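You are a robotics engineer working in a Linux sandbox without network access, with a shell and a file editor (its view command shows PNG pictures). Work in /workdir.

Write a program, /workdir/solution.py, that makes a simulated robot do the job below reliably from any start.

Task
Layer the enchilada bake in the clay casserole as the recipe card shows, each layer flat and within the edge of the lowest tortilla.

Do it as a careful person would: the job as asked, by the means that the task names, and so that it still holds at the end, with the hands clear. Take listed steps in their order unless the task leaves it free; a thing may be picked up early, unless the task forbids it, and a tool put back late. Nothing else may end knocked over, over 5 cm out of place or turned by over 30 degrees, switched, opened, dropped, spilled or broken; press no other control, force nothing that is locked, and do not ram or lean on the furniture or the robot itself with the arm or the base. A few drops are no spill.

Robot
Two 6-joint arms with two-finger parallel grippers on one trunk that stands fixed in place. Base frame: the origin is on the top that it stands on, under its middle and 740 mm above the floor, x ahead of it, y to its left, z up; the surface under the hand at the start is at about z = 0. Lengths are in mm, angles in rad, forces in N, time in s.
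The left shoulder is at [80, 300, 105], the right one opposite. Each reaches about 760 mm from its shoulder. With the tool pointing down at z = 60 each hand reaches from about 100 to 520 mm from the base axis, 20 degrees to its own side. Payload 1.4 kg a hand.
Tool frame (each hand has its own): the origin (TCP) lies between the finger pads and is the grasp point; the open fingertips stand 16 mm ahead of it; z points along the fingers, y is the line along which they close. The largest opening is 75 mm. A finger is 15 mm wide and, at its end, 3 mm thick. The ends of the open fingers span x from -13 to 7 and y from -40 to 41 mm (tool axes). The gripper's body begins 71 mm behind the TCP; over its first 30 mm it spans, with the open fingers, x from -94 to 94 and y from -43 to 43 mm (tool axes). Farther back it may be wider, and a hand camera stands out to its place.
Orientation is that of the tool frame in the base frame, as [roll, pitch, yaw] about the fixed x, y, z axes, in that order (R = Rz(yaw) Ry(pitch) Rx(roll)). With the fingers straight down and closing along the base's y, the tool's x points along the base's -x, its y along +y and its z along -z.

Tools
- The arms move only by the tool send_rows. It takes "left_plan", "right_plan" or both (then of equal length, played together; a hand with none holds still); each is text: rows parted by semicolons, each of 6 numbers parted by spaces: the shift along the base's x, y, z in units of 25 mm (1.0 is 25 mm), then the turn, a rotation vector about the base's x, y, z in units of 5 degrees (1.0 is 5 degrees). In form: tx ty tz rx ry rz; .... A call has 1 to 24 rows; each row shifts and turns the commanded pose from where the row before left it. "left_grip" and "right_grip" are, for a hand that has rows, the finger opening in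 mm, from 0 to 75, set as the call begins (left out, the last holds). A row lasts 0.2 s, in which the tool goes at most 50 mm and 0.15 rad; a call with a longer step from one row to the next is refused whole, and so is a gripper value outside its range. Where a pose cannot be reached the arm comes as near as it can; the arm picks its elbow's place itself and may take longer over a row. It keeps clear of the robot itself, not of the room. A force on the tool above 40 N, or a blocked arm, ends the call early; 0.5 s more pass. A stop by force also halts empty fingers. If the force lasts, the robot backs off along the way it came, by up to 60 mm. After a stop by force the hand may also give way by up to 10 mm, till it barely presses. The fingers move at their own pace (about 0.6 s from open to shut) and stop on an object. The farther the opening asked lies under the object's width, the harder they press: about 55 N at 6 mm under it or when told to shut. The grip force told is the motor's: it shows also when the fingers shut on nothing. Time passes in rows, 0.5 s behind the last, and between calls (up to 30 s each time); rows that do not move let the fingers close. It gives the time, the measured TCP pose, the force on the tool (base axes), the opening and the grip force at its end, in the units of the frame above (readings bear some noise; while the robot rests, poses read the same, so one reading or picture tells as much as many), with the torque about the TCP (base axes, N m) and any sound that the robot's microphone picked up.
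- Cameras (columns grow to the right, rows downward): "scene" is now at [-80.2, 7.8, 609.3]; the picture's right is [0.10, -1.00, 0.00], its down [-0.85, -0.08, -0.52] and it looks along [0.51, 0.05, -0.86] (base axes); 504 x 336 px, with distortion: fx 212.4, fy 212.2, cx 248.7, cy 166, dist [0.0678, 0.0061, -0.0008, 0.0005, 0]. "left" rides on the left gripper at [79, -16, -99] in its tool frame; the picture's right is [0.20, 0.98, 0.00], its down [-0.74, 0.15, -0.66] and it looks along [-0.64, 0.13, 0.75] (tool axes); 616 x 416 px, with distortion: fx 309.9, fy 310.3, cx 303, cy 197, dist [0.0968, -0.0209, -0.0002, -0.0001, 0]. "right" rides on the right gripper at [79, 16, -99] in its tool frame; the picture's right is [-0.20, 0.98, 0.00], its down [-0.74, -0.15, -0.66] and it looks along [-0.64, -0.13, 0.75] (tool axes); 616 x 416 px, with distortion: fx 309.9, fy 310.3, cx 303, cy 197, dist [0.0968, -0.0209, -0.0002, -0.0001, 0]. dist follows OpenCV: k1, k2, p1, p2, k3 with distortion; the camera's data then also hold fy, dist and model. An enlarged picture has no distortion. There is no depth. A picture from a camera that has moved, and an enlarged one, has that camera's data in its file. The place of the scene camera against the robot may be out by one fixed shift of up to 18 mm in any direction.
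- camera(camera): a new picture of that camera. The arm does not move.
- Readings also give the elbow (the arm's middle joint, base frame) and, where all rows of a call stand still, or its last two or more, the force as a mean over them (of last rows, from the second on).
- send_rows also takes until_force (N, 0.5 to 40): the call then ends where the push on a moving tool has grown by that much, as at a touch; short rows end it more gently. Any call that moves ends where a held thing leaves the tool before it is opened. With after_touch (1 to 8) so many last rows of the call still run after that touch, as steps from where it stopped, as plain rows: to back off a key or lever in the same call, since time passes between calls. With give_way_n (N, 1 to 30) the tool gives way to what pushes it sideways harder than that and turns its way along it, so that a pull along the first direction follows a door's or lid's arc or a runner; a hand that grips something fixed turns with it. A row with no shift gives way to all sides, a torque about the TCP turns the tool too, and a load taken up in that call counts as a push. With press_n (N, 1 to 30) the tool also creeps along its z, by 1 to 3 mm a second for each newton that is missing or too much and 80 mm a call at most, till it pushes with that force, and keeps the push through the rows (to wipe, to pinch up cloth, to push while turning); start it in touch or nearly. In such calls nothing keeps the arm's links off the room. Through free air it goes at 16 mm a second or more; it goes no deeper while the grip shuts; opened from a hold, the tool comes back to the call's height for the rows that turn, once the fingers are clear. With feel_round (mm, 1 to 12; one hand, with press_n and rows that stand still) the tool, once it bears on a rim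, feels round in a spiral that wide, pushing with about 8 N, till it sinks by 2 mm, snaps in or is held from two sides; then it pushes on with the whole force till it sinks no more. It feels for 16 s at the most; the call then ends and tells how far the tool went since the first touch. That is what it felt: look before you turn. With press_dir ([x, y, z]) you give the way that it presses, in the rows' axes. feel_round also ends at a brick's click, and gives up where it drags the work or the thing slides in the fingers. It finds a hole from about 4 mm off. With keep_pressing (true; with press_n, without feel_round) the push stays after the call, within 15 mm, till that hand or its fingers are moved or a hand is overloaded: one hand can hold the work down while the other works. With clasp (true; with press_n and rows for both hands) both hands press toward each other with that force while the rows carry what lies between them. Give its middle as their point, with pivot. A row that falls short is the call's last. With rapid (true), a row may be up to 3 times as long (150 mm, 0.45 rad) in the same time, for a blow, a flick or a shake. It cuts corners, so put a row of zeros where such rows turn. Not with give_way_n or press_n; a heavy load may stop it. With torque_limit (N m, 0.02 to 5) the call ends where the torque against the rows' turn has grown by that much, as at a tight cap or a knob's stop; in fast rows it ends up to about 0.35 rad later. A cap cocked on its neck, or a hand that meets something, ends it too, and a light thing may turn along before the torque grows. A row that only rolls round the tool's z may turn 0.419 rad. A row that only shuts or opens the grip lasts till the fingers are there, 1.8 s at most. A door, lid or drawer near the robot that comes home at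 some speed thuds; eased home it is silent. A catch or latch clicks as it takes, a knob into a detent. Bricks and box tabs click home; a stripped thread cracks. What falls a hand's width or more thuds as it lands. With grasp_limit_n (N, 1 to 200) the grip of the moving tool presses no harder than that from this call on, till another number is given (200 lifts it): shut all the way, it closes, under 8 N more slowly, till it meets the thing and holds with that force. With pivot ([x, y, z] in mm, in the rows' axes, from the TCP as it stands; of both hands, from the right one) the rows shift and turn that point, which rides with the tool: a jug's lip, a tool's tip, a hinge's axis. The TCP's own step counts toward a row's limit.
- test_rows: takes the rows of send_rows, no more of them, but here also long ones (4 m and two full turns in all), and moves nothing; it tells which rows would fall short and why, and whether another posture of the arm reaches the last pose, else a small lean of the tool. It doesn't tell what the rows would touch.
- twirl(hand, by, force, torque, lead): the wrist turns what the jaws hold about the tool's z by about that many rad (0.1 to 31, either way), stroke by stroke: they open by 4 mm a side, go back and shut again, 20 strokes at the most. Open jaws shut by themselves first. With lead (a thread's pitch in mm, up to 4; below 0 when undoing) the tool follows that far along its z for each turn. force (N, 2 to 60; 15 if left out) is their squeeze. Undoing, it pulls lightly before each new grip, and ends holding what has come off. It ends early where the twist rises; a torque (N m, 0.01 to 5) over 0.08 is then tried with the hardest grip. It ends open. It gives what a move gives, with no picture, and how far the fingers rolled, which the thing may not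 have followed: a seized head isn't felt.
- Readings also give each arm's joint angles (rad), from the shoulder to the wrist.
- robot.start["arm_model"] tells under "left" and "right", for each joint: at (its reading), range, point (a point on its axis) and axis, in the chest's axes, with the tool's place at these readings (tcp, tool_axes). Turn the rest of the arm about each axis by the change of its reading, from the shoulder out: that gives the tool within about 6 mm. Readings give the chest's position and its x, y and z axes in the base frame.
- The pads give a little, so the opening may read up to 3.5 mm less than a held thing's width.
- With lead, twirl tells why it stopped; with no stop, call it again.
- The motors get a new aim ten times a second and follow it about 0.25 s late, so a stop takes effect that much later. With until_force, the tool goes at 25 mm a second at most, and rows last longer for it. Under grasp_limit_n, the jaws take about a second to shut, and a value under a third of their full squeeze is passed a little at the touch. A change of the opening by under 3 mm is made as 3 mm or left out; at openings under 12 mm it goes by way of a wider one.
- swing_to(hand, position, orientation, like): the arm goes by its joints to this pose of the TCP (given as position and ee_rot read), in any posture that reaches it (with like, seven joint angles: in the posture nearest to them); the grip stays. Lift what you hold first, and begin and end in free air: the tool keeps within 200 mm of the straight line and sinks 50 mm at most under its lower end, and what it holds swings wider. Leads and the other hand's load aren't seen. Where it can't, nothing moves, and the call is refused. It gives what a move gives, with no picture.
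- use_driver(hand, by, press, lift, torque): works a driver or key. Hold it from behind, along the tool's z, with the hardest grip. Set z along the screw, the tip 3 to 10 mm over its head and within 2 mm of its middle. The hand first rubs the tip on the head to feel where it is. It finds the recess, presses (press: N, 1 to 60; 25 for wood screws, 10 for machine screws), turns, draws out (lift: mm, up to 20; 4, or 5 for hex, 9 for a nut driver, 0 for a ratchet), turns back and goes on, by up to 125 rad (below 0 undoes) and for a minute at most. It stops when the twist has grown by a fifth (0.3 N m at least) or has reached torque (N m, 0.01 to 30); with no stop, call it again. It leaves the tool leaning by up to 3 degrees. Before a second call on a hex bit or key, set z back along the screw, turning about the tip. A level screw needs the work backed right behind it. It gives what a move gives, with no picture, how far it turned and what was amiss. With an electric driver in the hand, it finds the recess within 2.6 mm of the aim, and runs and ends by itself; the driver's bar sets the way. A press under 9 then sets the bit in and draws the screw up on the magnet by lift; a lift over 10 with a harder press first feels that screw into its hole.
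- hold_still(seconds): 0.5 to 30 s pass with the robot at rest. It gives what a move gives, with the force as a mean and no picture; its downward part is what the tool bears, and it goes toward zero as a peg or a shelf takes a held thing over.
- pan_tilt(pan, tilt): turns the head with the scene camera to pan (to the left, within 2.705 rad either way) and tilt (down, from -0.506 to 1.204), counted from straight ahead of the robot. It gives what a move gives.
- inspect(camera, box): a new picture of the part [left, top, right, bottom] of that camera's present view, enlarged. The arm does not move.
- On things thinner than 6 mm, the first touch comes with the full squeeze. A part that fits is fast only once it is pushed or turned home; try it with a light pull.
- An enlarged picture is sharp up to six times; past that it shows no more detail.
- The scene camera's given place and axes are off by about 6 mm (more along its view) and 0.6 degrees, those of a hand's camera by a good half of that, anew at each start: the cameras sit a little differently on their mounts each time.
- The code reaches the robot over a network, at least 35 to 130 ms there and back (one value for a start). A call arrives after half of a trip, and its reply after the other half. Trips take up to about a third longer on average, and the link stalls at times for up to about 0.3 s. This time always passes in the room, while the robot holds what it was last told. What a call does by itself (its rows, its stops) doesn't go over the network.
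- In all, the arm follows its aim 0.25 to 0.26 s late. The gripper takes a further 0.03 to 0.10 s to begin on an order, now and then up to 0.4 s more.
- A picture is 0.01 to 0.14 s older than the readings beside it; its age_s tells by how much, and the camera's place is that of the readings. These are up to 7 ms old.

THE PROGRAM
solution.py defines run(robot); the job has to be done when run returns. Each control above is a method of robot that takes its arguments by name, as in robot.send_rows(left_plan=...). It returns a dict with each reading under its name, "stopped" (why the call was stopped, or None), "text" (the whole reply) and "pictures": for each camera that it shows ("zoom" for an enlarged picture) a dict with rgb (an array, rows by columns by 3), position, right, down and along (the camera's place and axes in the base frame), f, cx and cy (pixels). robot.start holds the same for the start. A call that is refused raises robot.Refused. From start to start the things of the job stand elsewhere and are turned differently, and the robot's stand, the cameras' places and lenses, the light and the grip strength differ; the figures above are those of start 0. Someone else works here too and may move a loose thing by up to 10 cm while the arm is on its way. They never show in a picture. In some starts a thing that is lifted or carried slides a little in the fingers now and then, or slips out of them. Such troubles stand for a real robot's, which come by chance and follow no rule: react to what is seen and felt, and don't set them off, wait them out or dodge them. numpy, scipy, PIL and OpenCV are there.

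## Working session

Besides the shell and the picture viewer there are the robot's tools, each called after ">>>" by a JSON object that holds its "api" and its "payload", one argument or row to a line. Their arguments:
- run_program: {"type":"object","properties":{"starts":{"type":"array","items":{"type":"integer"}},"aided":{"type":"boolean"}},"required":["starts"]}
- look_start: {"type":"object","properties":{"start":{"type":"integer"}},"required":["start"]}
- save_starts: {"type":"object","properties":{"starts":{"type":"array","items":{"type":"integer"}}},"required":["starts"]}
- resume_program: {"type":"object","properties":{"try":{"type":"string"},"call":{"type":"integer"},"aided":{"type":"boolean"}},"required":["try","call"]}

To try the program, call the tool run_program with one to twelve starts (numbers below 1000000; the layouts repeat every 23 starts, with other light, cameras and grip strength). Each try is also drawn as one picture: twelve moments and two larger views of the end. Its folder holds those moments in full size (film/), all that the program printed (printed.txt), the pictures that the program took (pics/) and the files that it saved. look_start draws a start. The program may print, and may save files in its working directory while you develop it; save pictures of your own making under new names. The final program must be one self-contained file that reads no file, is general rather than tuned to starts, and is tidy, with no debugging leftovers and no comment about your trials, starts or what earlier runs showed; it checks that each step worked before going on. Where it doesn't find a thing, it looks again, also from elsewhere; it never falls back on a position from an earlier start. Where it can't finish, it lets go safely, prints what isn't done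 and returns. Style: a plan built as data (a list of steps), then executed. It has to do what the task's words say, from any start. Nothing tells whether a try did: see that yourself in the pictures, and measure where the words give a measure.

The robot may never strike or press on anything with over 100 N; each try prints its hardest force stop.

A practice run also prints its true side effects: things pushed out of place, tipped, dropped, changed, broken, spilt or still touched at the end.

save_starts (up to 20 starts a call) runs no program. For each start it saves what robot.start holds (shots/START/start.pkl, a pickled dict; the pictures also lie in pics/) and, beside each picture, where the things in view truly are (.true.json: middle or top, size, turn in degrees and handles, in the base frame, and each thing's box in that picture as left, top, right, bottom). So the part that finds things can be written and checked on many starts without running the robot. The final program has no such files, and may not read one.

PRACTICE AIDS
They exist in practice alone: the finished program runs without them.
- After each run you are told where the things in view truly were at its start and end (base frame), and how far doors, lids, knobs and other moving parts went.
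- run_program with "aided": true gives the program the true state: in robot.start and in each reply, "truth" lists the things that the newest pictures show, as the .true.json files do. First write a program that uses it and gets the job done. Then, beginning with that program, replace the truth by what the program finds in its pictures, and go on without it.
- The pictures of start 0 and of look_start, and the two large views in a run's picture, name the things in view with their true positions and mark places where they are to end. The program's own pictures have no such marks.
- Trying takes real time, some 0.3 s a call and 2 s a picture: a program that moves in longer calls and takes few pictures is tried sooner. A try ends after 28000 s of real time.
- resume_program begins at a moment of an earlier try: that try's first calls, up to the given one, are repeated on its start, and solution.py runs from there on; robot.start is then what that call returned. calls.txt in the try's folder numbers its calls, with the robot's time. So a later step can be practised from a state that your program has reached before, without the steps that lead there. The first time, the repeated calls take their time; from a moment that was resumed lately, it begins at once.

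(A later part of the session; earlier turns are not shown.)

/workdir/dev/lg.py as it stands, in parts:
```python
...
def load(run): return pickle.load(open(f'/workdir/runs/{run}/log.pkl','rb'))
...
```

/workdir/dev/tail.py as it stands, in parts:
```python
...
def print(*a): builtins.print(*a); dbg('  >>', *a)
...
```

View /workdir/tmp/z1.png

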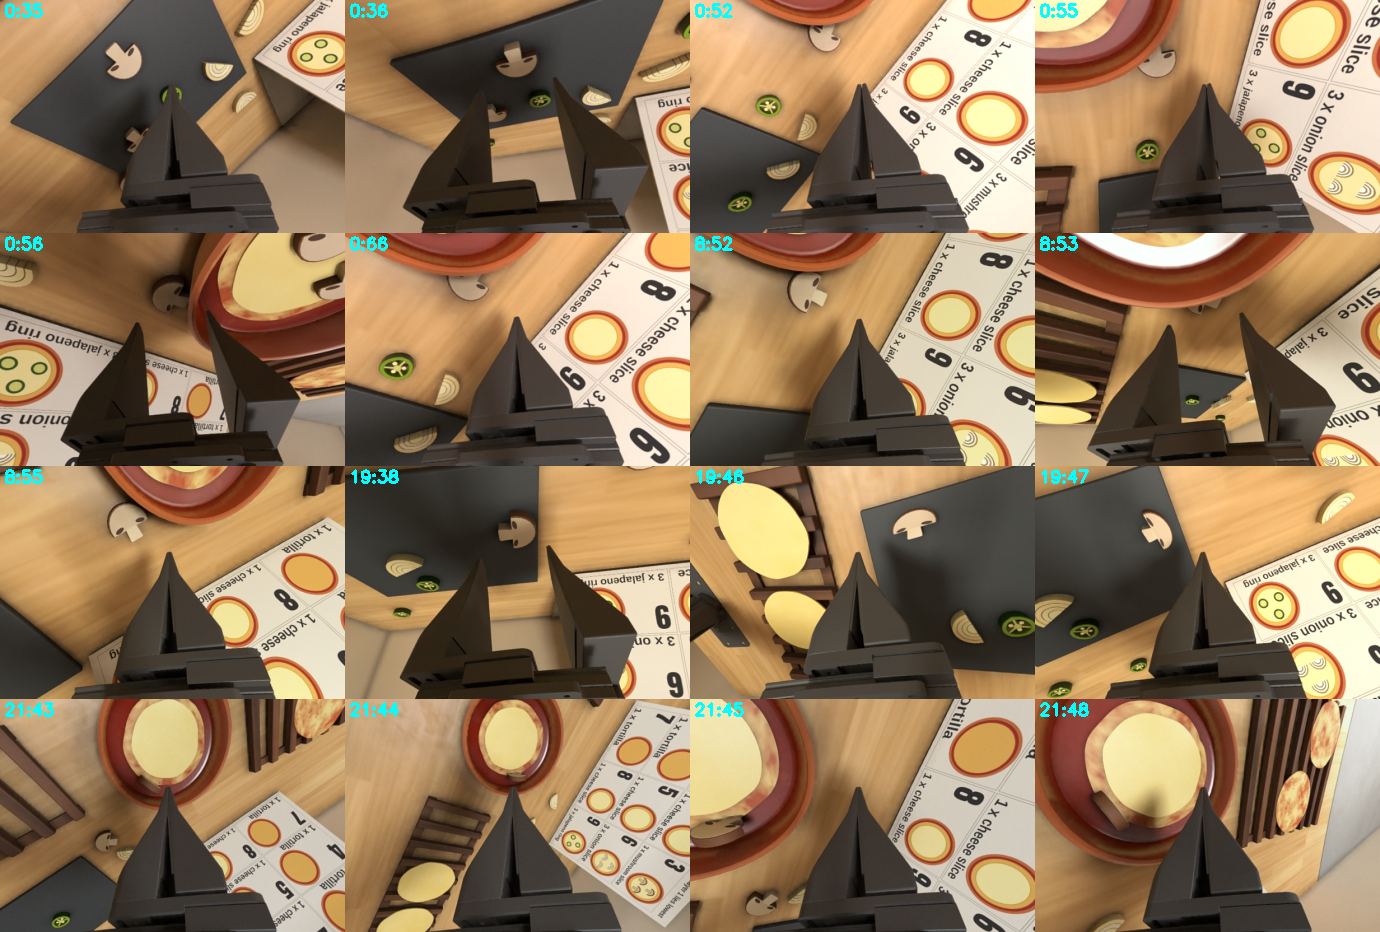

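```bash
cd /workdir; cat > dev/pinchlog.py <<'EOF'
import pickle,glob,sys,numpy as np
rows=[]
for d in sorted(glob.glob('/workdir/runs/02*_start*')):
    try: st,C=pickle.load(open(d+'/log.pkl','rb'))
    except Exception: continue
    for i,(name,kw,tag,r) in enumerate(C):
        if kw.get('grasp_limit_n',99)<50:
            h='left' if 'left_plan' in kw else 'right'
            if r[h+'_gripper_width']<14: continue
            seq=[(r[h+'_gripper_width'],r[h+'_gripper_force'])]; slip=None; lim=kw['grasp_limit_n']; cmd=C[i+1][1].get(h+'_grip')
            for j in range(i+1,min(i+12,len(C))):
                n2,k2,t2,r2=C[j]
                if n2!='send_rows': continue
                if j>i+1 and h+'_grip' in k2: break
                seq.append((r2[h+'_gripper_width'],r2[h+'_gripper_force']))
                if r2['stopped']: slip=(j-i,r2['stopped'][:18],k2[h+'_plan'].count(';')+1); break
            rows.append(dict(run=d.split('/')[-1],kind='mush' if 'mush' in tag else 'onio' if 'onion' in tag else 'jala',seq=seq,slip=slip,lim=lim,cmd=cmd,dt=r['time']-C[i-1][3].get('time',0)))
pickle.dump(rows,open('/workdir/tmp/pinch.pkl','wb'))
for k in ('mush','onio','jala'):
    R=[x for x in rows if x['kind']==k and len(x['seq'])>1]
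    f0=np.array([x['seq'][0][1] for x in R]); f1=np.array([x['seq'][1][1] for x in R]); dw=np.array([x['seq'][0][0]-x['seq'][1][0] for x in R])
    print(k,len(R),'f0',np.percentile(f0,[0,10,50,90,99,100]).round(1),'f1',np.percentile(f1,[0,10,50,90,99,100]).round(1),'dw',np.percentile(dw,[0,10,50,90,99,100]).round(1))
for x in rows:
    if x['slip'] or max(f for w,f in x['seq'])>9.5: print(x['run'],x['kind'],x['lim'],round(x['dt'],1),x['slip'],x['seq'][:5])
EOF
python3 dev/pinchlog.py | cut -c1-200; head -30 dev/squeeze.py
```

```text
mush 130 f0 [ 1.2  3.1  5.5 10.8 13.3 14.4] f1 [ 0.   3.2  4.9  6.1  6.8 17.6] dw [-0.3  0.   0.2  2.   4.9  6.6]
onio 98 f0 [ 2.5  3.   5.8  8.3 17.4 18.6] f1 [ 0.8  3.   6.   8.2 18.1 36.1] dw [-1.1  0.   0.   0.  20.7 22.1]
jala 93 f0 [ 2.5  3.5  5.9  7.3 10.5 15.7] f1 [0.  3.3 5.8 7.  8.7 8.7] dw [-0.3  0.   0.   0.   4.7  4.9]
020_start11 mush 4.5 2.3 None [(29.7, 11.3), (28.8, 5.7), (28.8, 6.3), (28.8, 6.5), (28.8, 6.4)]
020_start11 onio 4.5 2.4 None [(40.3, 18.6), (41.2, 8.8), (41.2, 8.2), (41.2, 8.9), (41.2, 8.6)]
020_start15 mush 4.5 2.4 (2, 'stopped in row 14 ', 24) [(31.9, 4.4), (31.9, 5.2), (0.0, 0.1)]
020_start16 mush 4.5 2.2 None [(30.6, 11.1), (29.3, 5.2), (29.3, 4.7), (29.3, 4.9), (29.3, 5.2)]
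020_start16 mush 4.5 2.3 None [(31.1, 12.4), (29.8, 5.6), (29.8, 5.7), (29.8, 6.0), (29.8, 6.1)]
020_start20 mush 4.5 2.2 None [(31.9, 3.0), (25.3, 17.6), (25.1, 6.5), (25.1, 7.1), (25.1, 6.8)]
020_start20 onio 4.5 2.4 None [(40.7, 17.4), (41.8, 7.8), (41.8, 8.0), (41.8, 7.6), (41.8, 7.7)]
020_start22 mush 4.5 2.2 None [(31.0, 10.4), (30.1, 5.6), (30.1, 5.2), (30.1, 5.7), (30.1, 4.8)]
020_start25 mush 4.5 2.1 None [(33.4, 11.2), (32.0, 4.9), (32.0, 5.2), (32.0, 5.1), (32.0, 5.2)]
020_start25 onio 4.5 3.6 (1, 'stopped in row 3 (', 5) [(20.7, 4.8), (0.0, 36.1)]
020_start25 jala 4.5 2.3 None [(26.5, 15.7), (26.7, 7.6), (26.7, 7.2), (26.7, 6.8), (26.7, 7.4)]
020_start30 mush 4.5 2.2 None [(33.4, 9.9), (32.0, 5.3), (32.0, 6.1), (32.0, 5.3), (32.0, 5.8)]
020_start31 mush 4.5 2.1 None [(31.7, 10.8), (29.8, 5.7), (29.8, 5.7), (29.8, 5.9), (29.8, 5.4)]
020_start31 onio 4.5 2.3 (1, 'stopped in row 4 (', 4) [(22.1, 4.4), (0.0, 0.8)]
022_start0 mush 4.5 2.2 None [(33.0, 11.3), (31.6, 5.3), (31.6, 5.3), (31.6, 5.2)]
022_start0 mush 4.5 2.1 None [(32.3, 10.5), (31.6, 6.9), (31.6, 6.2), (31.6, 6.3), (31.6, 6.4)]
022_start0 mush 4.5 2.1 None [(32.0, 9.6), (29.6, 6.3), (29.9, 5.2), (29.9, 5.9), (29.6, 6.1)]
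022_start10 mush 4.5 2.1 None [(30.5, 10.8), (29.4, 5.7), (29.4, 5.0), (29.4, 5.7)]
022_start13 mush 4.5 2.3 (1, 'stopped in row 2 (', 5) [(32.8, 1.2), (27.8, 0.0)]
022_start3 mush 4.5 2.2 None [(32.6, 10.1), (31.7, 6.1), (31.7, 6.0), (31.7, 6.1), (31.7, 5.2)]
023_start13 mush 4.5 2.2 None [(33.2, 11.2), (31.8, 5.7), (31.8, 5.9), (31.8, 5.9), (31.8, 5.4)]
023_start13 mush 4.5 2.1 None [(34.4, 10.0), (32.4, 5.5), (32.4, 5.4), (32.4, 4.7), (32.4, 5.1)]
023_start22 mush 4.5 2.1 None [(32.9, 11.8), (31.6, 5.8), (31.6, 6.1), (31.6, 5.9), (31.6, 6.8)]
023_start37 mush 4.5 2.1 None [(31.1, 12.8), (29.7, 6.0), (29.7, 5.2), (29.7, 5.6), (29.7, 5.5)]
023_start37 mush 4.5 2.1 None [(29.7, 10.1), (29.0, 5.9), (29.0, 6.4), (29.0, 5.2), (29.0, 6.6)]
026_start0 mush 4.5 2.2 None [(32.6, 10.4), (31.6, 6.4), (31.6, 6.8), (31.6, 6.4), (31.6, 5.8)]
026_start1 mush 4.5 2.2 None [(32.8, 13.5), (31.4, 6.3), (31.4, 6.3), (31.4, 6.6), (31.4, 6.5)]
026_start1 jala 4.5 1.9 None [(33.9, 10.0), (33.0, 3.9), (33.0, 4.2), (33.0, 4.1), (33.0, 4.2)]
026_start16 onio 4.5 2.2 None [(41.6, 11.8), (42.0, 8.2), (42.0, 8.0), (42.0, 8.0), (42.0, 8.3)]
026_start20 mush 4.5 2.3 None [(30.8, 12.2), (29.5, 5.5), (29.5, 5.6), (29.5, 5.7), (29.5, 5.6)]
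026_start5 mush 4.5 2.2 None [(31.9, 10.8), (29.8, 5.9), (29.8, 5.3), (29.8, 5.7), (29.8, 5.3)]
026_start5 onio 4.5 2.4 None [(42.1, 6.9), (40.9, 17.5), (42.0, 7.6), (42.0, 8.0), (42.0, 8.5)]
026_start5 jala 4.5 1.9 (1, 'stopped in row 4 (', 4) [(31.3, 3.4), (26.6, 0.1)]
026_start6 mush 4.5 2.2 None [(32.9, 9.9), (31.8, 5.5), (31.8, 5.0), (31.8, 5.9), (31.8, 5.0)]
026_start6 mush 4.5 2.2 None [(31.5, 14.4), (29.0, 5.9), (29.0, 6.1), (29.0, 6.2), (29.0, 5.9)]
026_start6 onio 4.5 2.2 None [(41.6, 17.1), (42.0, 8.2), (42.0, 7.9), (42.0, 7.9), (42.0, 8.9)]
029_start13 mush 4.5 2.2 None [(30.8, 9.7), (29.6, 4.9), (29.6, 5.3), (29.6, 5.1)]
029_start19 mush 4.5 2.4 (1, 'stopped in row 4 (', 4) [(29.7, 10.7), (25.3, 0.1)]
import pickle,sys,glob,numpy as np
n=0
for pat in sys.argv[2:]:
  for d in sorted(glob.glob('runs/%s*'%pat)):
    try: st,calls=pickle.load(open(d+'/log.pkl','rb'))
    except Exception: continue
    for i,(nm,kw,t,r) in enumerate(calls):
        if kw.get('grasp_limit_n',99)>20: continue
        h='left' if 'left_plan' in kw else 'right'; seq=[]
        for j in range(i,min(i+12,len(calls))):
            c=calls[j]
            if j>i and h+'_grip' in c[1]: break
            if h+'_gripper_width' in c[3] and c[1].get(h+'_plan','').count(';'): seq.append((c[3][h+'_gripper_width'],c[3][h+'_gripper_force']))
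        if seq[0][0]<10: continue
        n+=1; s=np.array(seq); held=s[s[:,0]>10]
        if held[:,1].max()>float(sys.argv[1]) or np.ptp(s[:,0])>2: print(d[5:],i+1,t[9:20],*['%.1f/%.1f'%x for x in seq[:6]])
print(n)
```

```bash
cd /workdir && wc -l src/*.py && cat src/p1*.py src/p2*.py
```

```text
   204 src/p1_geometry.py
   363 src/p2_camera.py
   159 src/p3_arm.py
   430 src/p4_vision.py
   170 src/p5_room.py
   256 src/p6_skills.py
   480 src/p7_job.py
  2062 total
"""Layers the enchilada bake in the clay casserole, in the order of the recipe card.

The joint readings are a few degrees off, so each arm calibrates itself against the round
things that its hand camera sees, and looks again before every grasp and every placing.
Lengths are in mm and angles in rad, unless a name or a comment says degrees.
"""
from contextlib import suppress
from dataclasses import dataclass, field, replace
from itertools import product

import cv2
import numpy as np
from numpy.lib.stride_tricks import sliding_window_view
from scipy.ndimage import gaussian_filter, map_coordinates, maximum_filter, uniform_filter1d
from scipy.sparse.csgraph import dijkstra
from scipy.spatial.transform import Rotation


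class Trouble(Exception):
    """A step did not work out."""


# ------------------------------------------------------------------------------------ geometry

X, Y, Z = range(3)
UP = np.array([0.0, 0.0, 1.0])
SIDES = {"left": 1.0, "right": -1.0}
JOINT_RANGE = np.array([[-2.583, 3.019], [-1.536, 2.059], [0.035, 3.054],
                        [-1.536, 1.536], [0.035, 3.107], [-2.059, 2.059]])
ELBOW_LEAST = 0.38
WRIST_TO_TCP = np.array([44.0, 0.0, 166.3])
TIP = np.array([0.0, 0.0, 16.0])


def vector(x, y, z):
    return np.stack(np.broadcast_arrays(x, y, z), -1).astype(float)


def level(heading):
    return vector(np.cos(heading), np.sin(heading), 0)


def at_height(point, z):
    return vector(point[..., X], point[..., Y], z)


def norm(v):
    return np.linalg.norm(v, axis=-1)


def bearing(v):
    return np.arctan2(v[..., Y], v[..., X])


def ring(centre, radius, count=72):
    return centre + np.reshape(radius, (-1, 1)) * level(np.arange(count) * 2 * np.pi / count)


def from_segment(points, a, b):
    """Distances of points from the straight piece between a and b."""
    a, along = a[..., None, :], (b - a)[..., None, :]
    part = np.clip(((points - a) * along).sum(-1) / (along**2).sum(-1), 0, 1)
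    return norm(points - a - part[..., None] * along)


def grid(*axes):
    return [a.ravel() for a in np.meshgrid(*axes, indexing="ij")]


def shift(offset):
    """Poses are 4 x 4 matrices; this and the following functions also take stacks of them."""
    offset = np.asarray(offset, float)
    pose = np.broadcast_to(np.eye(4), offset.shape[:-1] + (4, 4)).copy()
    pose[..., :3, 3] = offset
    return pose


def spin(axis, angle):
    pose = shift(np.zeros(np.shape(angle) + (3,)))
    a, b = (axis + 1) % 3, (axis + 2) % 3
    pose[..., a, a] = pose[..., b, b] = np.cos(angle)
    pose[..., b, a], pose[..., a, b] = np.sin(angle), -np.sin(angle)
    return pose


def make_pose(position, axes):
    pose = shift(position)
    pose[:3, :3] = axes
    return pose


def place_of(pose):
    return pose[..., :3, 3]


def carry(pose, points):
    return points @ np.swapaxes(pose[..., :3, :3], -1, -2) + place_of(pose)[..., None, :]


def tip_pose(tip, heading, pitch, roll=0.0, lean=0.0):
    """The tool with the middle of its fingertips at tip, pointing along heading, pitch below level."""
    return (shift(tip) @ spin(Z, heading) @ spin(Y, pitch) @ spin(X, roll)
            @ spin(Y, np.pi / 2 - np.asarray(lean)) @ shift(-TIP))


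def tip_of(pose):
    return place_of(pose @ shift(TIP))


def arm_base(side):
    return np.array([60.0, 300.0 * side, 105.0])


def arm_links(side, q):
    """Poses of the shoulder, the elbow, the two wrist joints and the tool."""
    shoulder = shift(arm_base(side)) @ spin(Z, -side * q[..., 0]) @ shift([20, 0, 0]) @ spin(Y, q[..., 1])
    elbow = shoulder @ shift([0, 0, 264]) @ spin(Y, q[..., 2] - np.pi / 2)
    wrist = elbow @ shift([245, 0, 60]) @ spin(Y, q[..., 3])
    hand = wrist @ shift([74, 0, 0]) @ spin(Z, side * (q[..., 4] - np.pi / 2))
    tool = hand @ spin(X, -side * q[..., 5]) @ spin(Y, np.pi / 2) @ shift(WRIST_TO_TCP)
    return shoulder, elbow, wrist, hand, tool


def tool_pose(side, q):
    return arm_links(side, q)[-1]


def solve_joints(side, pose):
    """Joint angles for a tool pose; NaN where it is too far away."""
    upper, fore = 264.0, np.hypot(245, 60)
    hand = place_of(pose @ shift(-WRIST_TO_TCP)) - arm_base(side)
    yaw = bearing(hand)
    local = spin(Z, -yaw) @ pose
    sway = np.arcsin(np.clip(local[..., Y, Z], -1, 1))
    dip = np.arctan2(-local[..., Z, Z], local[..., X, Z])
    out = norm(hand[..., :2]) - 20 - 74 * np.cos(dip)
    high = hand[..., Z] + 74 * np.sin(dip)
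    span = np.hypot(out, high)
    with np.errstate(invalid="ignore"):
        lift = np.arctan2(out, high) - np.arccos((upper**2 + span**2 - fore**2) / (2 * upper * span))
    slope = np.arctan2(upper * np.cos(lift) - high, out - upper * np.sin(lift)) + np.arctan2(60, 245)
    rest = spin(Z, -sway) @ spin(Y, -dip) @ local
    return np.stack([-side * yaw, lift, slope - lift + np.pi / 2, dip - slope, np.pi / 2 + side * sway,
                     -side * np.arctan2(rest[..., Z, Y], rest[..., Y, Y])], -1)


def joint_room(q):
    """How far the tightest joint is from its stop; below 0 where the pose can't be reached."""
    room = np.minimum(q - JOINT_RANGE[:, 0], JOINT_RANGE[:, 1] - q).min(-1)
    return np.nan_to_num(room, nan=-1.0)


def gravity_load(side, q):
    """The weight's moment (kg m) about the shoulder, the elbow and the two wrist joints."""
    links = arm_links(side, q)
    places = np.stack([place_of(link) for link in links], -2) / 1000
    mass = np.array([0.0, 1.0, 0.55, 0.55, 0.25])
    axes = [link[..., :3, Y] for link in links[:3]] + [side * links[3][..., :3, Z]]
    levers = [mass[j:] @ (places[..., j:, :] - places[..., j, None, :]) for j in range(4)]
    return np.stack([(np.cross(lever, -UP) * axis).sum(-1) for lever, axis in zip(levers, axes)], -1)


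FINGER_OUTLINE = np.array([[-45, 2.2, -27], [-18, 0, 1.4], [-5.2, -0.2, 15.3], [5.5, -0.4, 14.6],
                           [5.7, 2.4, 15.9], [5.6, 7.5, -11], [5.6, 23, -48]])


def on_finger(points, sign, opening):
    """Points given from a finger's inner face, in the tool's frame."""
    return (points + [0, opening / 2, 0]) * [1, sign, 1]


def subdivide(corners, step):
    pieces = [np.linspace(a, b, int(norm(b - a) // step) + 3)[1:-1] for a, b in zip(corners, corners[1:])]
    return np.concatenate(pieces)


def hand_shape(side, opening):
    """Points on the fingers, and points on the rest of the hand, in the tool's frame."""
    finger = np.r_[FINGER_OUTLINE, subdivide(FINGER_OUTLINE, 14), [[-18, 5, 1], [-45, 12, -27], [-70, 13, -44]]]
    fingers = np.concatenate([on_finger(finger, sign, opening) for sign in (-1, 1)])
    plate = np.r_[vector(*grid(np.linspace(-96, 10, 6), [-44, 44], [-58, -80])),
                  vector(*grid([-96, 10], [-15, 15], [-58, -92]))]
    wrist = np.concatenate([ring(np.array([-44, 0, z]), 31, 8) for z in (-105, -135, -170)])
    camera = np.array([[90, 0, -92], [104, 0, -109], [88, 0, -124], [72, 0, -106]])
    camera = np.r_[camera + [0, 12, 0], camera - [0, 12, 0], [[20, 0, -115], [50, 0, -110]]] - [0, 17 * side, 0]
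    return fingers, np.r_[plate, wrist, camera]


HOUSING_RADII = np.array([57.0, 52.0, 42.0, 49.0, 47.0, 45.0])


def housings(links):
    """Middles of the balls that cover the elbow, the forearm and the wrist."""
    return np.concatenate([carry(links[1], np.array([[0, 0, 0], [0, 0, 60], [120, 0, 60]])),
                           carry(links[2], np.array([[0, 0, 0], [74, 0, 0], [74, 0, 55]]))], -2)


def self_clearance(side, q, opening):
    """How far the hand keeps from its own arm's foot and upper arm."""
    links = arm_links(side, q)
    hand = carry(links[-1], np.concatenate(hand_shape(side, opening)))
    foot, wing = at_height(arm_base(side), 0), np.array([0, 80, 0])
    return np.min([from_segment(hand, foot, arm_base(side)) - 78, from_segment(hand, foot - wing, foot + wing) - 63,
                   from_segment(hand, place_of(links[0]), place_of(links[1])) - 42], (0, -1))


# ------------------------------------------------------------------------------------ pictures

class Lens:
    """Maps between points in a camera's frame and its pixels."""

    def __init__(self, picture):
        self.size = np.array(picture["rgb"].shape[1::-1])
        self.focal = np.array([picture["f"], picture.get("fy", picture["f"])])
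        self.middle = np.array([picture["cx"], picture["cy"]])
        self.radial = np.asarray(picture.get("dist", [0, 0]), float)[:2]

    def stretch(self, plane):
        r2 = np.minimum((plane**2).sum(-1, keepdims=True), 2.5)
        return 1 + r2 * (self.radial[0] + r2 * self.radial[1])

    def pixels(self, points):
        plane = points[..., :2] / np.maximum(points[..., 2:], 1e-3)
        return plane * self.stretch(plane) * self.focal + self.middle

    def rays(self, pixels):
        plane = seen = (pixels - self.middle) / self.focal
        for _ in range(6):
            plane = seen / self.stretch(plane)
        rays = vector(plane[..., 0], plane[..., 1], 1)
        return rays / norm(rays)[..., None]


def seen_from(camera, points):
    return (points - place_of(camera)[..., None, :]) @ camera[..., :3, :3]


def lookup(mask, pixels):
    """The mask's values at these pixels; False outside it."""
    size = np.array(mask.shape[::-1])
    pixels = np.nan_to_num(pixels, nan=-1.0)
    index = np.clip(pixels, 0, size - 1).astype(int)
    return mask[index[..., 1], index[..., 0]] & ((pixels >= 0) & (pixels < size)).all(-1)


BRIGHT, PALE = (1, 0, 0), (0, 0, 1)
RED, GREEN, BLUE, WARM = (1, -1, 0), (-0.6, 1, -0.4), (0, -1, 1), (1, 0, -1)


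def tinted(rgb, tint):
    """A weighted sum of the colours' logarithms; with weights that add up to 0, shade hardly changes it."""
    return np.log(rgb + np.float32(12)) @ np.float32(tint)


class Shot:
    """A hand camera's picture, the joint angles at which it was taken, and the part that the hand leaves free."""

    def __init__(self, rgb, joints, free):
        self.rgb, self.joints, self.free = cv2.GaussianBlur(rgb, (0, 0), 0.8), joints, free
        self.plain_green = np.median(tinted(self.rgb[::4, ::4], GREEN))

    def channel(self, tint):
        return tinted(self.rgb, tint)


def find_edges(image, pixels, reach, least):
    """Where the image falls most steeply across an outline, going to its left-hand side.

    Gives the outline's normals, the edge points, and which of those are clear edges.
    """
    along = np.gradient(pixels, axis=0)
    normals = np.c_[-along[:, 1], along[:, 0]] / (norm(along)[:, None] + 1e-9)
    steps = np.arange(-reach - 1, reach + 1.01, 0.25)
    samples = pixels[:, None] + steps[:, None] * normals[:, None]
    fall = -4 * np.gradient(map_coordinates(image, samples.T[::-1], order=1, mode="nearest").T, axis=1)
    best = fall.argmax(1)
    clear = (fall.max(1) > least) & (abs(steps[best]) <= reach)
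    return normals, samples[np.arange(len(best)), best], clear


# -------------------------------------------------------------------------------------- things

def mushroom_face(x, y):
    cap = (np.hypot(x / 19.3, (y + 4) / 21.8) < 1) & (y > -4.5)
    gills = np.hypot((abs(x) - 12) / 4.8, (y + 1.6) / 2.1) < 1
    return cap & ~gills | (abs(x) < 6.5) & (y > -17.5) & (y < 0)


def onion_face(x, y):
    return (np.hypot(x, y + 11) < 22) & (y > -11)


@dataclass(frozen=True)
class Kind:
    """A kind of thing: its size, the height of its edge, the tint in which it stands out, by how much
    it is greener than the table, and its face unless that is round."""
    name: str
    radius: float
    height: float
    tint: tuple = field(compare=False)
    greener: tuple = (-np.inf, np.inf)
    face: object = None

    @property
    def thickness(self):
        return SHEET_THICKNESS if self in SHEETS else TOPPING_THICKNESS

    def covers(self, x, y):
        return self.face(x, y) if self.face else np.hypot(x, y) < self.radius

    def points(self):
        """Points all over a topping's face."""
        x, y = grid(*[np.arange(-26, 26.5)] * 2)
        return vector(x, y, 0)[self.covers(x, y)]


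DISH = Kind("casserole", 100.0, 43.0, RED)
TORTILLA = Kind("tortilla", 69.1, 19.0, BRIGHT, (-np.inf, 0.09))
CHEESE = Kind("cheese slice", 56.2, 19.0, BRIGHT, (0.055, np.inf))
MUSHROOM = Kind("mushroom slice", 20.0, 10.0, PALE, (-0.03, 0.04), mushroom_face)
ONION = Kind("onion slice", 24.0, 10.0, PALE, (0.018, 0.11), onion_face)
JALAPENO = Kind("jalapeno ring", 14.0, 10.0, GREEN, (0.12, np.inf))
SHEETS, TOPPINGS = (TORTILLA, CHEESE), (MUSHROOM, ONION, JALAPENO)
ROUNDS = (DISH, *SHEETS)
RIM_WIDTH, DISH_FLOOR, DISH_FLOOR_RADIUS = 6.0, 7.0, 85.0
SHEET_THICKNESS, TOPPING_THICKNESS, SLATE_HEIGHT = 2.0, 10.0, 8.0
SLAT_WIDTH, SLAT_HEIGHT, SLAT_PITCH = 14.0, 18.0, {TORTILLA: 43.7, CHEESE: 46.5}
CARD_WIDTH, CARD_HEIGHT, CARD_OVERHANG, CARD_LEAN = 420.0, 297.0, 35.0, np.radians(27)


# --------------------------------------------------------------------------------- calibration

@dataclass
class Lie:
    """How a topping lies: which way and how far off a step such as the slate begins, its lean on that
    edge, and the heights of its face and of the step."""
    uphill: float = 0.0
    edge: float = np.inf
    tilt: float = 0.0
    height: float = TOPPING_THICKNESS
    step: float = SLATE_HEIGHT

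    @property
    def on_stack(self):
        return self.edge == -np.inf

    @property
    def slope(self):
        return np.tan(self.tilt) * level(self.uphill)

    @property
    def normal(self):
        return np.cos(self.tilt) * (UP - self.slope)


@dataclass(eq=False)
class Landmark:
    """A thing whose middle and wavy outline are part of an arm's calibration."""
    kind: Kind
    index: np.ndarray
    yaw: float = 0.0
    support: float = 0.0
    lie: Lie = None

    def centre(self, state):
        return state[self.index[:3]]

    def outline(self, state, inset=0.0):
        angle = np.arange(72) * 2 * np.pi / 72
        waves = np.c_[np.cos(3 * angle), np.sin(3 * angle), np.cos(7 * angle), np.sin(7 * angle)]
        return ring(self.centre(state), self.kind.radius - inset + waves @ state[self.index[3:]])


class Calibration:
    """A Kalman filter over one arm's errors and the places of the things it has seen."""

    OFFSET, SAG, BASE, MOUNT, TWIST, SLACK = (slice(0, 6), slice(6, 10), slice(10, 13),
                                              slice(13, 16), slice(16, 19), slice(19, 25))
    SLACK_SIZE = np.array([0.002, 0.002, 0.002, 0.003, 0.004, 0.004])
    PIXEL_NOISE = 1.5

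    def __init__(self, side, joints, picture):
        self.side, self.first, self.last = side, joints, joints
        self.lens = Lens(picture)
        axes = np.array([picture["right"], picture["down"], picture["along"]]).T
        camera = make_pose(picture["position"], Rotation.from_matrix(axes).as_matrix())
        self.mount = np.linalg.inv(tool_pose(side, joints)) @ camera
        self.state = np.zeros(25)
        self.state[1], self.state[self.SAG] = -0.021, (0.019, 0.024, 0.15, 0.1)
        spread = np.r_[0.01, 0.012, 0.015, 0.025, 0.03, 0.04, 0.004, 0.008, 0.04, 0.06,
                       3, 3, 3, 4, 3, 4, 0.004, 0.004, 0.004, self.SLACK_SIZE]
        self.covariance = np.diag(spread**2)
        self.landmarks = []

    def bent(self, q, state):
        error = state[self.OFFSET] + state[self.SLACK] + np.zeros_like(q)
        error[..., 1:5] += state[self.SAG] * gravity_load(self.side, q)
        return error

    def base_shift(self, state):
        """The readings are about right where the arm starts, whatever its joints' errors."""
        error = self.bent(self.first, state) - state[self.SLACK]
        read, true = tool_pose(self.side, np.array([self.first, self.first + error]))
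        return state[self.BASE] + place_of(read) - place_of(true)

    def links(self, q, state=None):
        """Where the arm's links truly are at these joint readings."""
        state = self.state if state is None else state
        return shift(self.base_shift(state)) @ np.array(arm_links(self.side, q + self.bent(q, state)))

    def tool(self, q, state=None):
        return self.links(q, state)[-1]

    def joints(self, pose):
        """The joint readings at which the tool is truly at this pose."""
        true = solve_joints(self.side, shift(-self.base_shift(self.state)) @ pose)
        return true - self.bent(true - self.bent(true, self.state), self.state)

    def mounted(self, state=None):
        state = self.state if state is None else state
        return shift(state[self.MOUNT]) @ self.mount @ make_pose(
            np.zeros(3), Rotation.from_rotvec(state[self.TWIST]).as_matrix())

    def camera(self, q, state=None):
        return self.tool(q, state) @ self.mounted(state)

    def project(self, camera, points):
        return self.lens.pixels(seen_from(camera, points))

    def locate(self, shot, pixel, height):
        """The point at this height that shows at the pixel."""
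        camera = self.camera(shot.joints)
        ray = camera[:3, :3] @ self.lens.rays(pixel)
        return place_of(camera) + ray * (height - place_of(camera)[Z]) / ray[Z]

    def free_view(self, opening):
        """The part of the picture that isn't hidden by the hand."""
        width, height = self.lens.size
        hidden = np.zeros((height, width), np.uint8)
        finger = np.r_[FINGER_OUTLINE, [[6, 26, -56], [6, 26, -66], [6, 0, -66], [-75, 2, -58]]]
        for sign in (-1, 1):
            corners = np.clip(self.project(self.mounted(), on_finger(finger, sign, opening)), -5000, 5000)
            cv2.fillConvexPoly(hidden, cv2.convexHull(corners.round().astype(np.int32)), 1)
        slider = self.project(self.mounted(), vector(10, np.array([-40, 0, 40]), -63))
        hidden[int(slider[:, 1].min()):] = 1
        hidden[:1] = hidden[:, :1] = hidden[:, -1:] = 1
        return cv2.dilate(hidden, np.ones((11, 11), np.uint8)) == 0

    def move_on(self, q):
        """The play in the joints settles anew as they turn."""
        keep = np.ones(len(self.state))
        keep[self.SLACK] = np.exp(-norm(q - self.last) / 0.4 - 0.05)
        self.state = self.state * keep
        self.covariance = self.covariance * np.outer(keep, keep)
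        self.covariance[self.SLACK, self.SLACK] += np.diag((1 - keep[self.SLACK]**2) * self.SLACK_SIZE**2)
        self.last = q

    def add(self, kind, centre, height_spread=0.1):
        landmark = Landmark(kind, len(self.state) + np.arange(7))
        self.state = np.r_[self.state, centre, np.zeros(4)]
        self.covariance = np.pad(self.covariance, (0, 7))
        self.covariance[landmark.index, landmark.index] = np.r_[40, 40, height_spread,
                                                                np.full(4, 0.6 if kind in SHEETS else 0.01)]**2
        self.landmarks.append(landmark)
        return landmark

    def drop(self, landmark):
        self.state = np.delete(self.state, landmark.index)
        self.covariance = np.delete(np.delete(self.covariance, landmark.index, 0), landmark.index, 1)
        self.landmarks.remove(landmark)
        for other in self.landmarks:
            other.index = other.index - 7 * (other.index[0] > landmark.index[0])

    def loosen(self, landmark, spread):
        """Allows that the thing may have shifted by about that much."""
        self.covariance[landmark.index[:2], landmark.index[:2]] += spread**2

    def centre(self, landmark):
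        return landmark.centre(self.state)

    def known(self, *kinds):
        return [landmark for landmark in self.landmarks if landmark.kind in kinds]

    def nearest(self, kind, place, within):
        near = [m for m in self.known(kind) if norm((self.centre(m) - place)[:2]) < within]
        return min(near, key=lambda m: norm(self.centre(m) - place), default=None)

    def fuse(self, measure, landmarks, reaches, noise=PIXEL_NOISE):
        """Updates the filter; measure(reach) gives a function that tells a state's misses, in pixels."""
        prior, weight = self.state.copy(), np.linalg.inv(self.covariance)
        used = np.concatenate([np.arange(self.SLACK.stop), *(landmark.index for landmark in landmarks)])
        nudges = np.diag(np.sqrt(np.diag(self.covariance)) * 1e-3)[used]
        for reach in reaches:
            misses, origin = measure(reach), self.state
            miss = misses(origin)
            slope = np.zeros((len(miss), len(origin)))
            slope[:, used] = np.array([(misses(origin + nudge) - miss) / nudge.max() for nudge in nudges]).T
            for _ in range(4):
                left = miss + slope @ (self.state - origin)
                trust = slope.T / (noise**2 * (1 + (left / (reach / 3))**2))
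                information = weight + trust @ slope
                self.state = self.state - np.linalg.solve(information, trust @ left + weight @ (self.state - prior))
        self.covariance = np.linalg.inv(information)

    def fit_points(self, shot, landmarks, pixels, noise):
        """Refines the filter from the pixels at which the landmarks' middles show."""
        def misses(state):
            centres = np.array([landmark.centre(state) for landmark in landmarks])
            return (self.project(self.camera(shot.joints, state), centres) - pixels).ravel()

        self.fuse(lambda reach: misses, landmarks, (300, 8 * noise), noise)

    def fit_outlines(self, outlines, curves, landmarks, reaches):
        """Pulls outlines onto the edges in pictures; tells for each how many points show and how many fit.

        outlines(state) gives the pixels of each; curves holds for each the image, its mask of
        usable pixels, the least contrast, and which points count.
        """
        def search(reach):
            for pixels, (image, free, least, counts) in zip(outlines(self.state), curves):
                normals, edges, clear = find_edges(image, pixels, reach, least)
                shown = lookup(free, pixels) & counts
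                yield normals * (shown & clear & lookup(free, edges))[:, None], edges, shown, pixels

        def measure(reach):
            normals, edges, *_ = map(np.concatenate, zip(*search(reach)))
            return lambda state: ((np.concatenate(outlines(state)) - edges) * normals).sum(1)

        self.fuse(measure, landmarks, reaches)
        return [(shown.sum(), (normals.any(1) & (norm(pixels - edges) < 1.5)).sum())
                for normals, edges, shown, pixels in search(3)]

    def fit_fingers(self, shots, opening):
        """Finds how the camera sits on the hand, from the fingers' outline against changing backgrounds."""
        image = tinted(np.mean([shot.rgb for shot in shots], 0), BRIGHT)
        outline = subdivide(FINGER_OUTLINE, 6)
        fingers = [on_finger(outline, sign, opening)[::-sign] for sign in (-1, 1)]
        curves = [(-image, np.ones(image.shape, bool), 0.05, True)] * 2
        self.fit_outlines(lambda state: [self.project(self.mounted(state), finger) for finger in fingers],
                          curves, [], (24, 12, 5, 3))

    def fit_rounds(self, shot, landmarks, reaches=(10, 5, 3)):
        """Refines the filter from the edges of round things, and notes each one's share of fitting edge."""
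        if not landmarks:
            return
        eye = place_of(self.camera(shot.joints))
        parts, curves = [], []
        for landmark in landmarks:
            if landmark.kind is DISH:
                rim = landmark.outline(self.state)
                outward = (rim - self.centre(landmark)) / DISH.radius
                wall_hidden = ((eye - rim) * outward).sum(1) < 0.1 * (eye[Z] - DISH.height)
                parts += [(landmark, 0.0), (landmark, RIM_WIDTH)]
                curves += [(shot.channel(RED), shot.free, 0.035, wall_hidden),
                           (-shot.channel((0.5, 0.5, 0)), shot.free, 0.035, True)]
            else:
                parts.append((landmark, 0.0))
                curves.append((shot.channel(landmark.kind.tint), shot.free, 0.04, True))

        def outlines(state):
            camera = self.camera(shot.joints, state)
            return [self.project(camera, landmark.outline(state, inset)) for landmark, inset in parts]

        counts = self.fit_outlines(outlines, curves, landmarks, reaches)
        for landmark in landmarks:
            shown, fitting = np.sum([c for c, part in zip(counts, parts) if part[0] is landmark], 0)
            landmark.support = fitting / max(shown, 20)
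```

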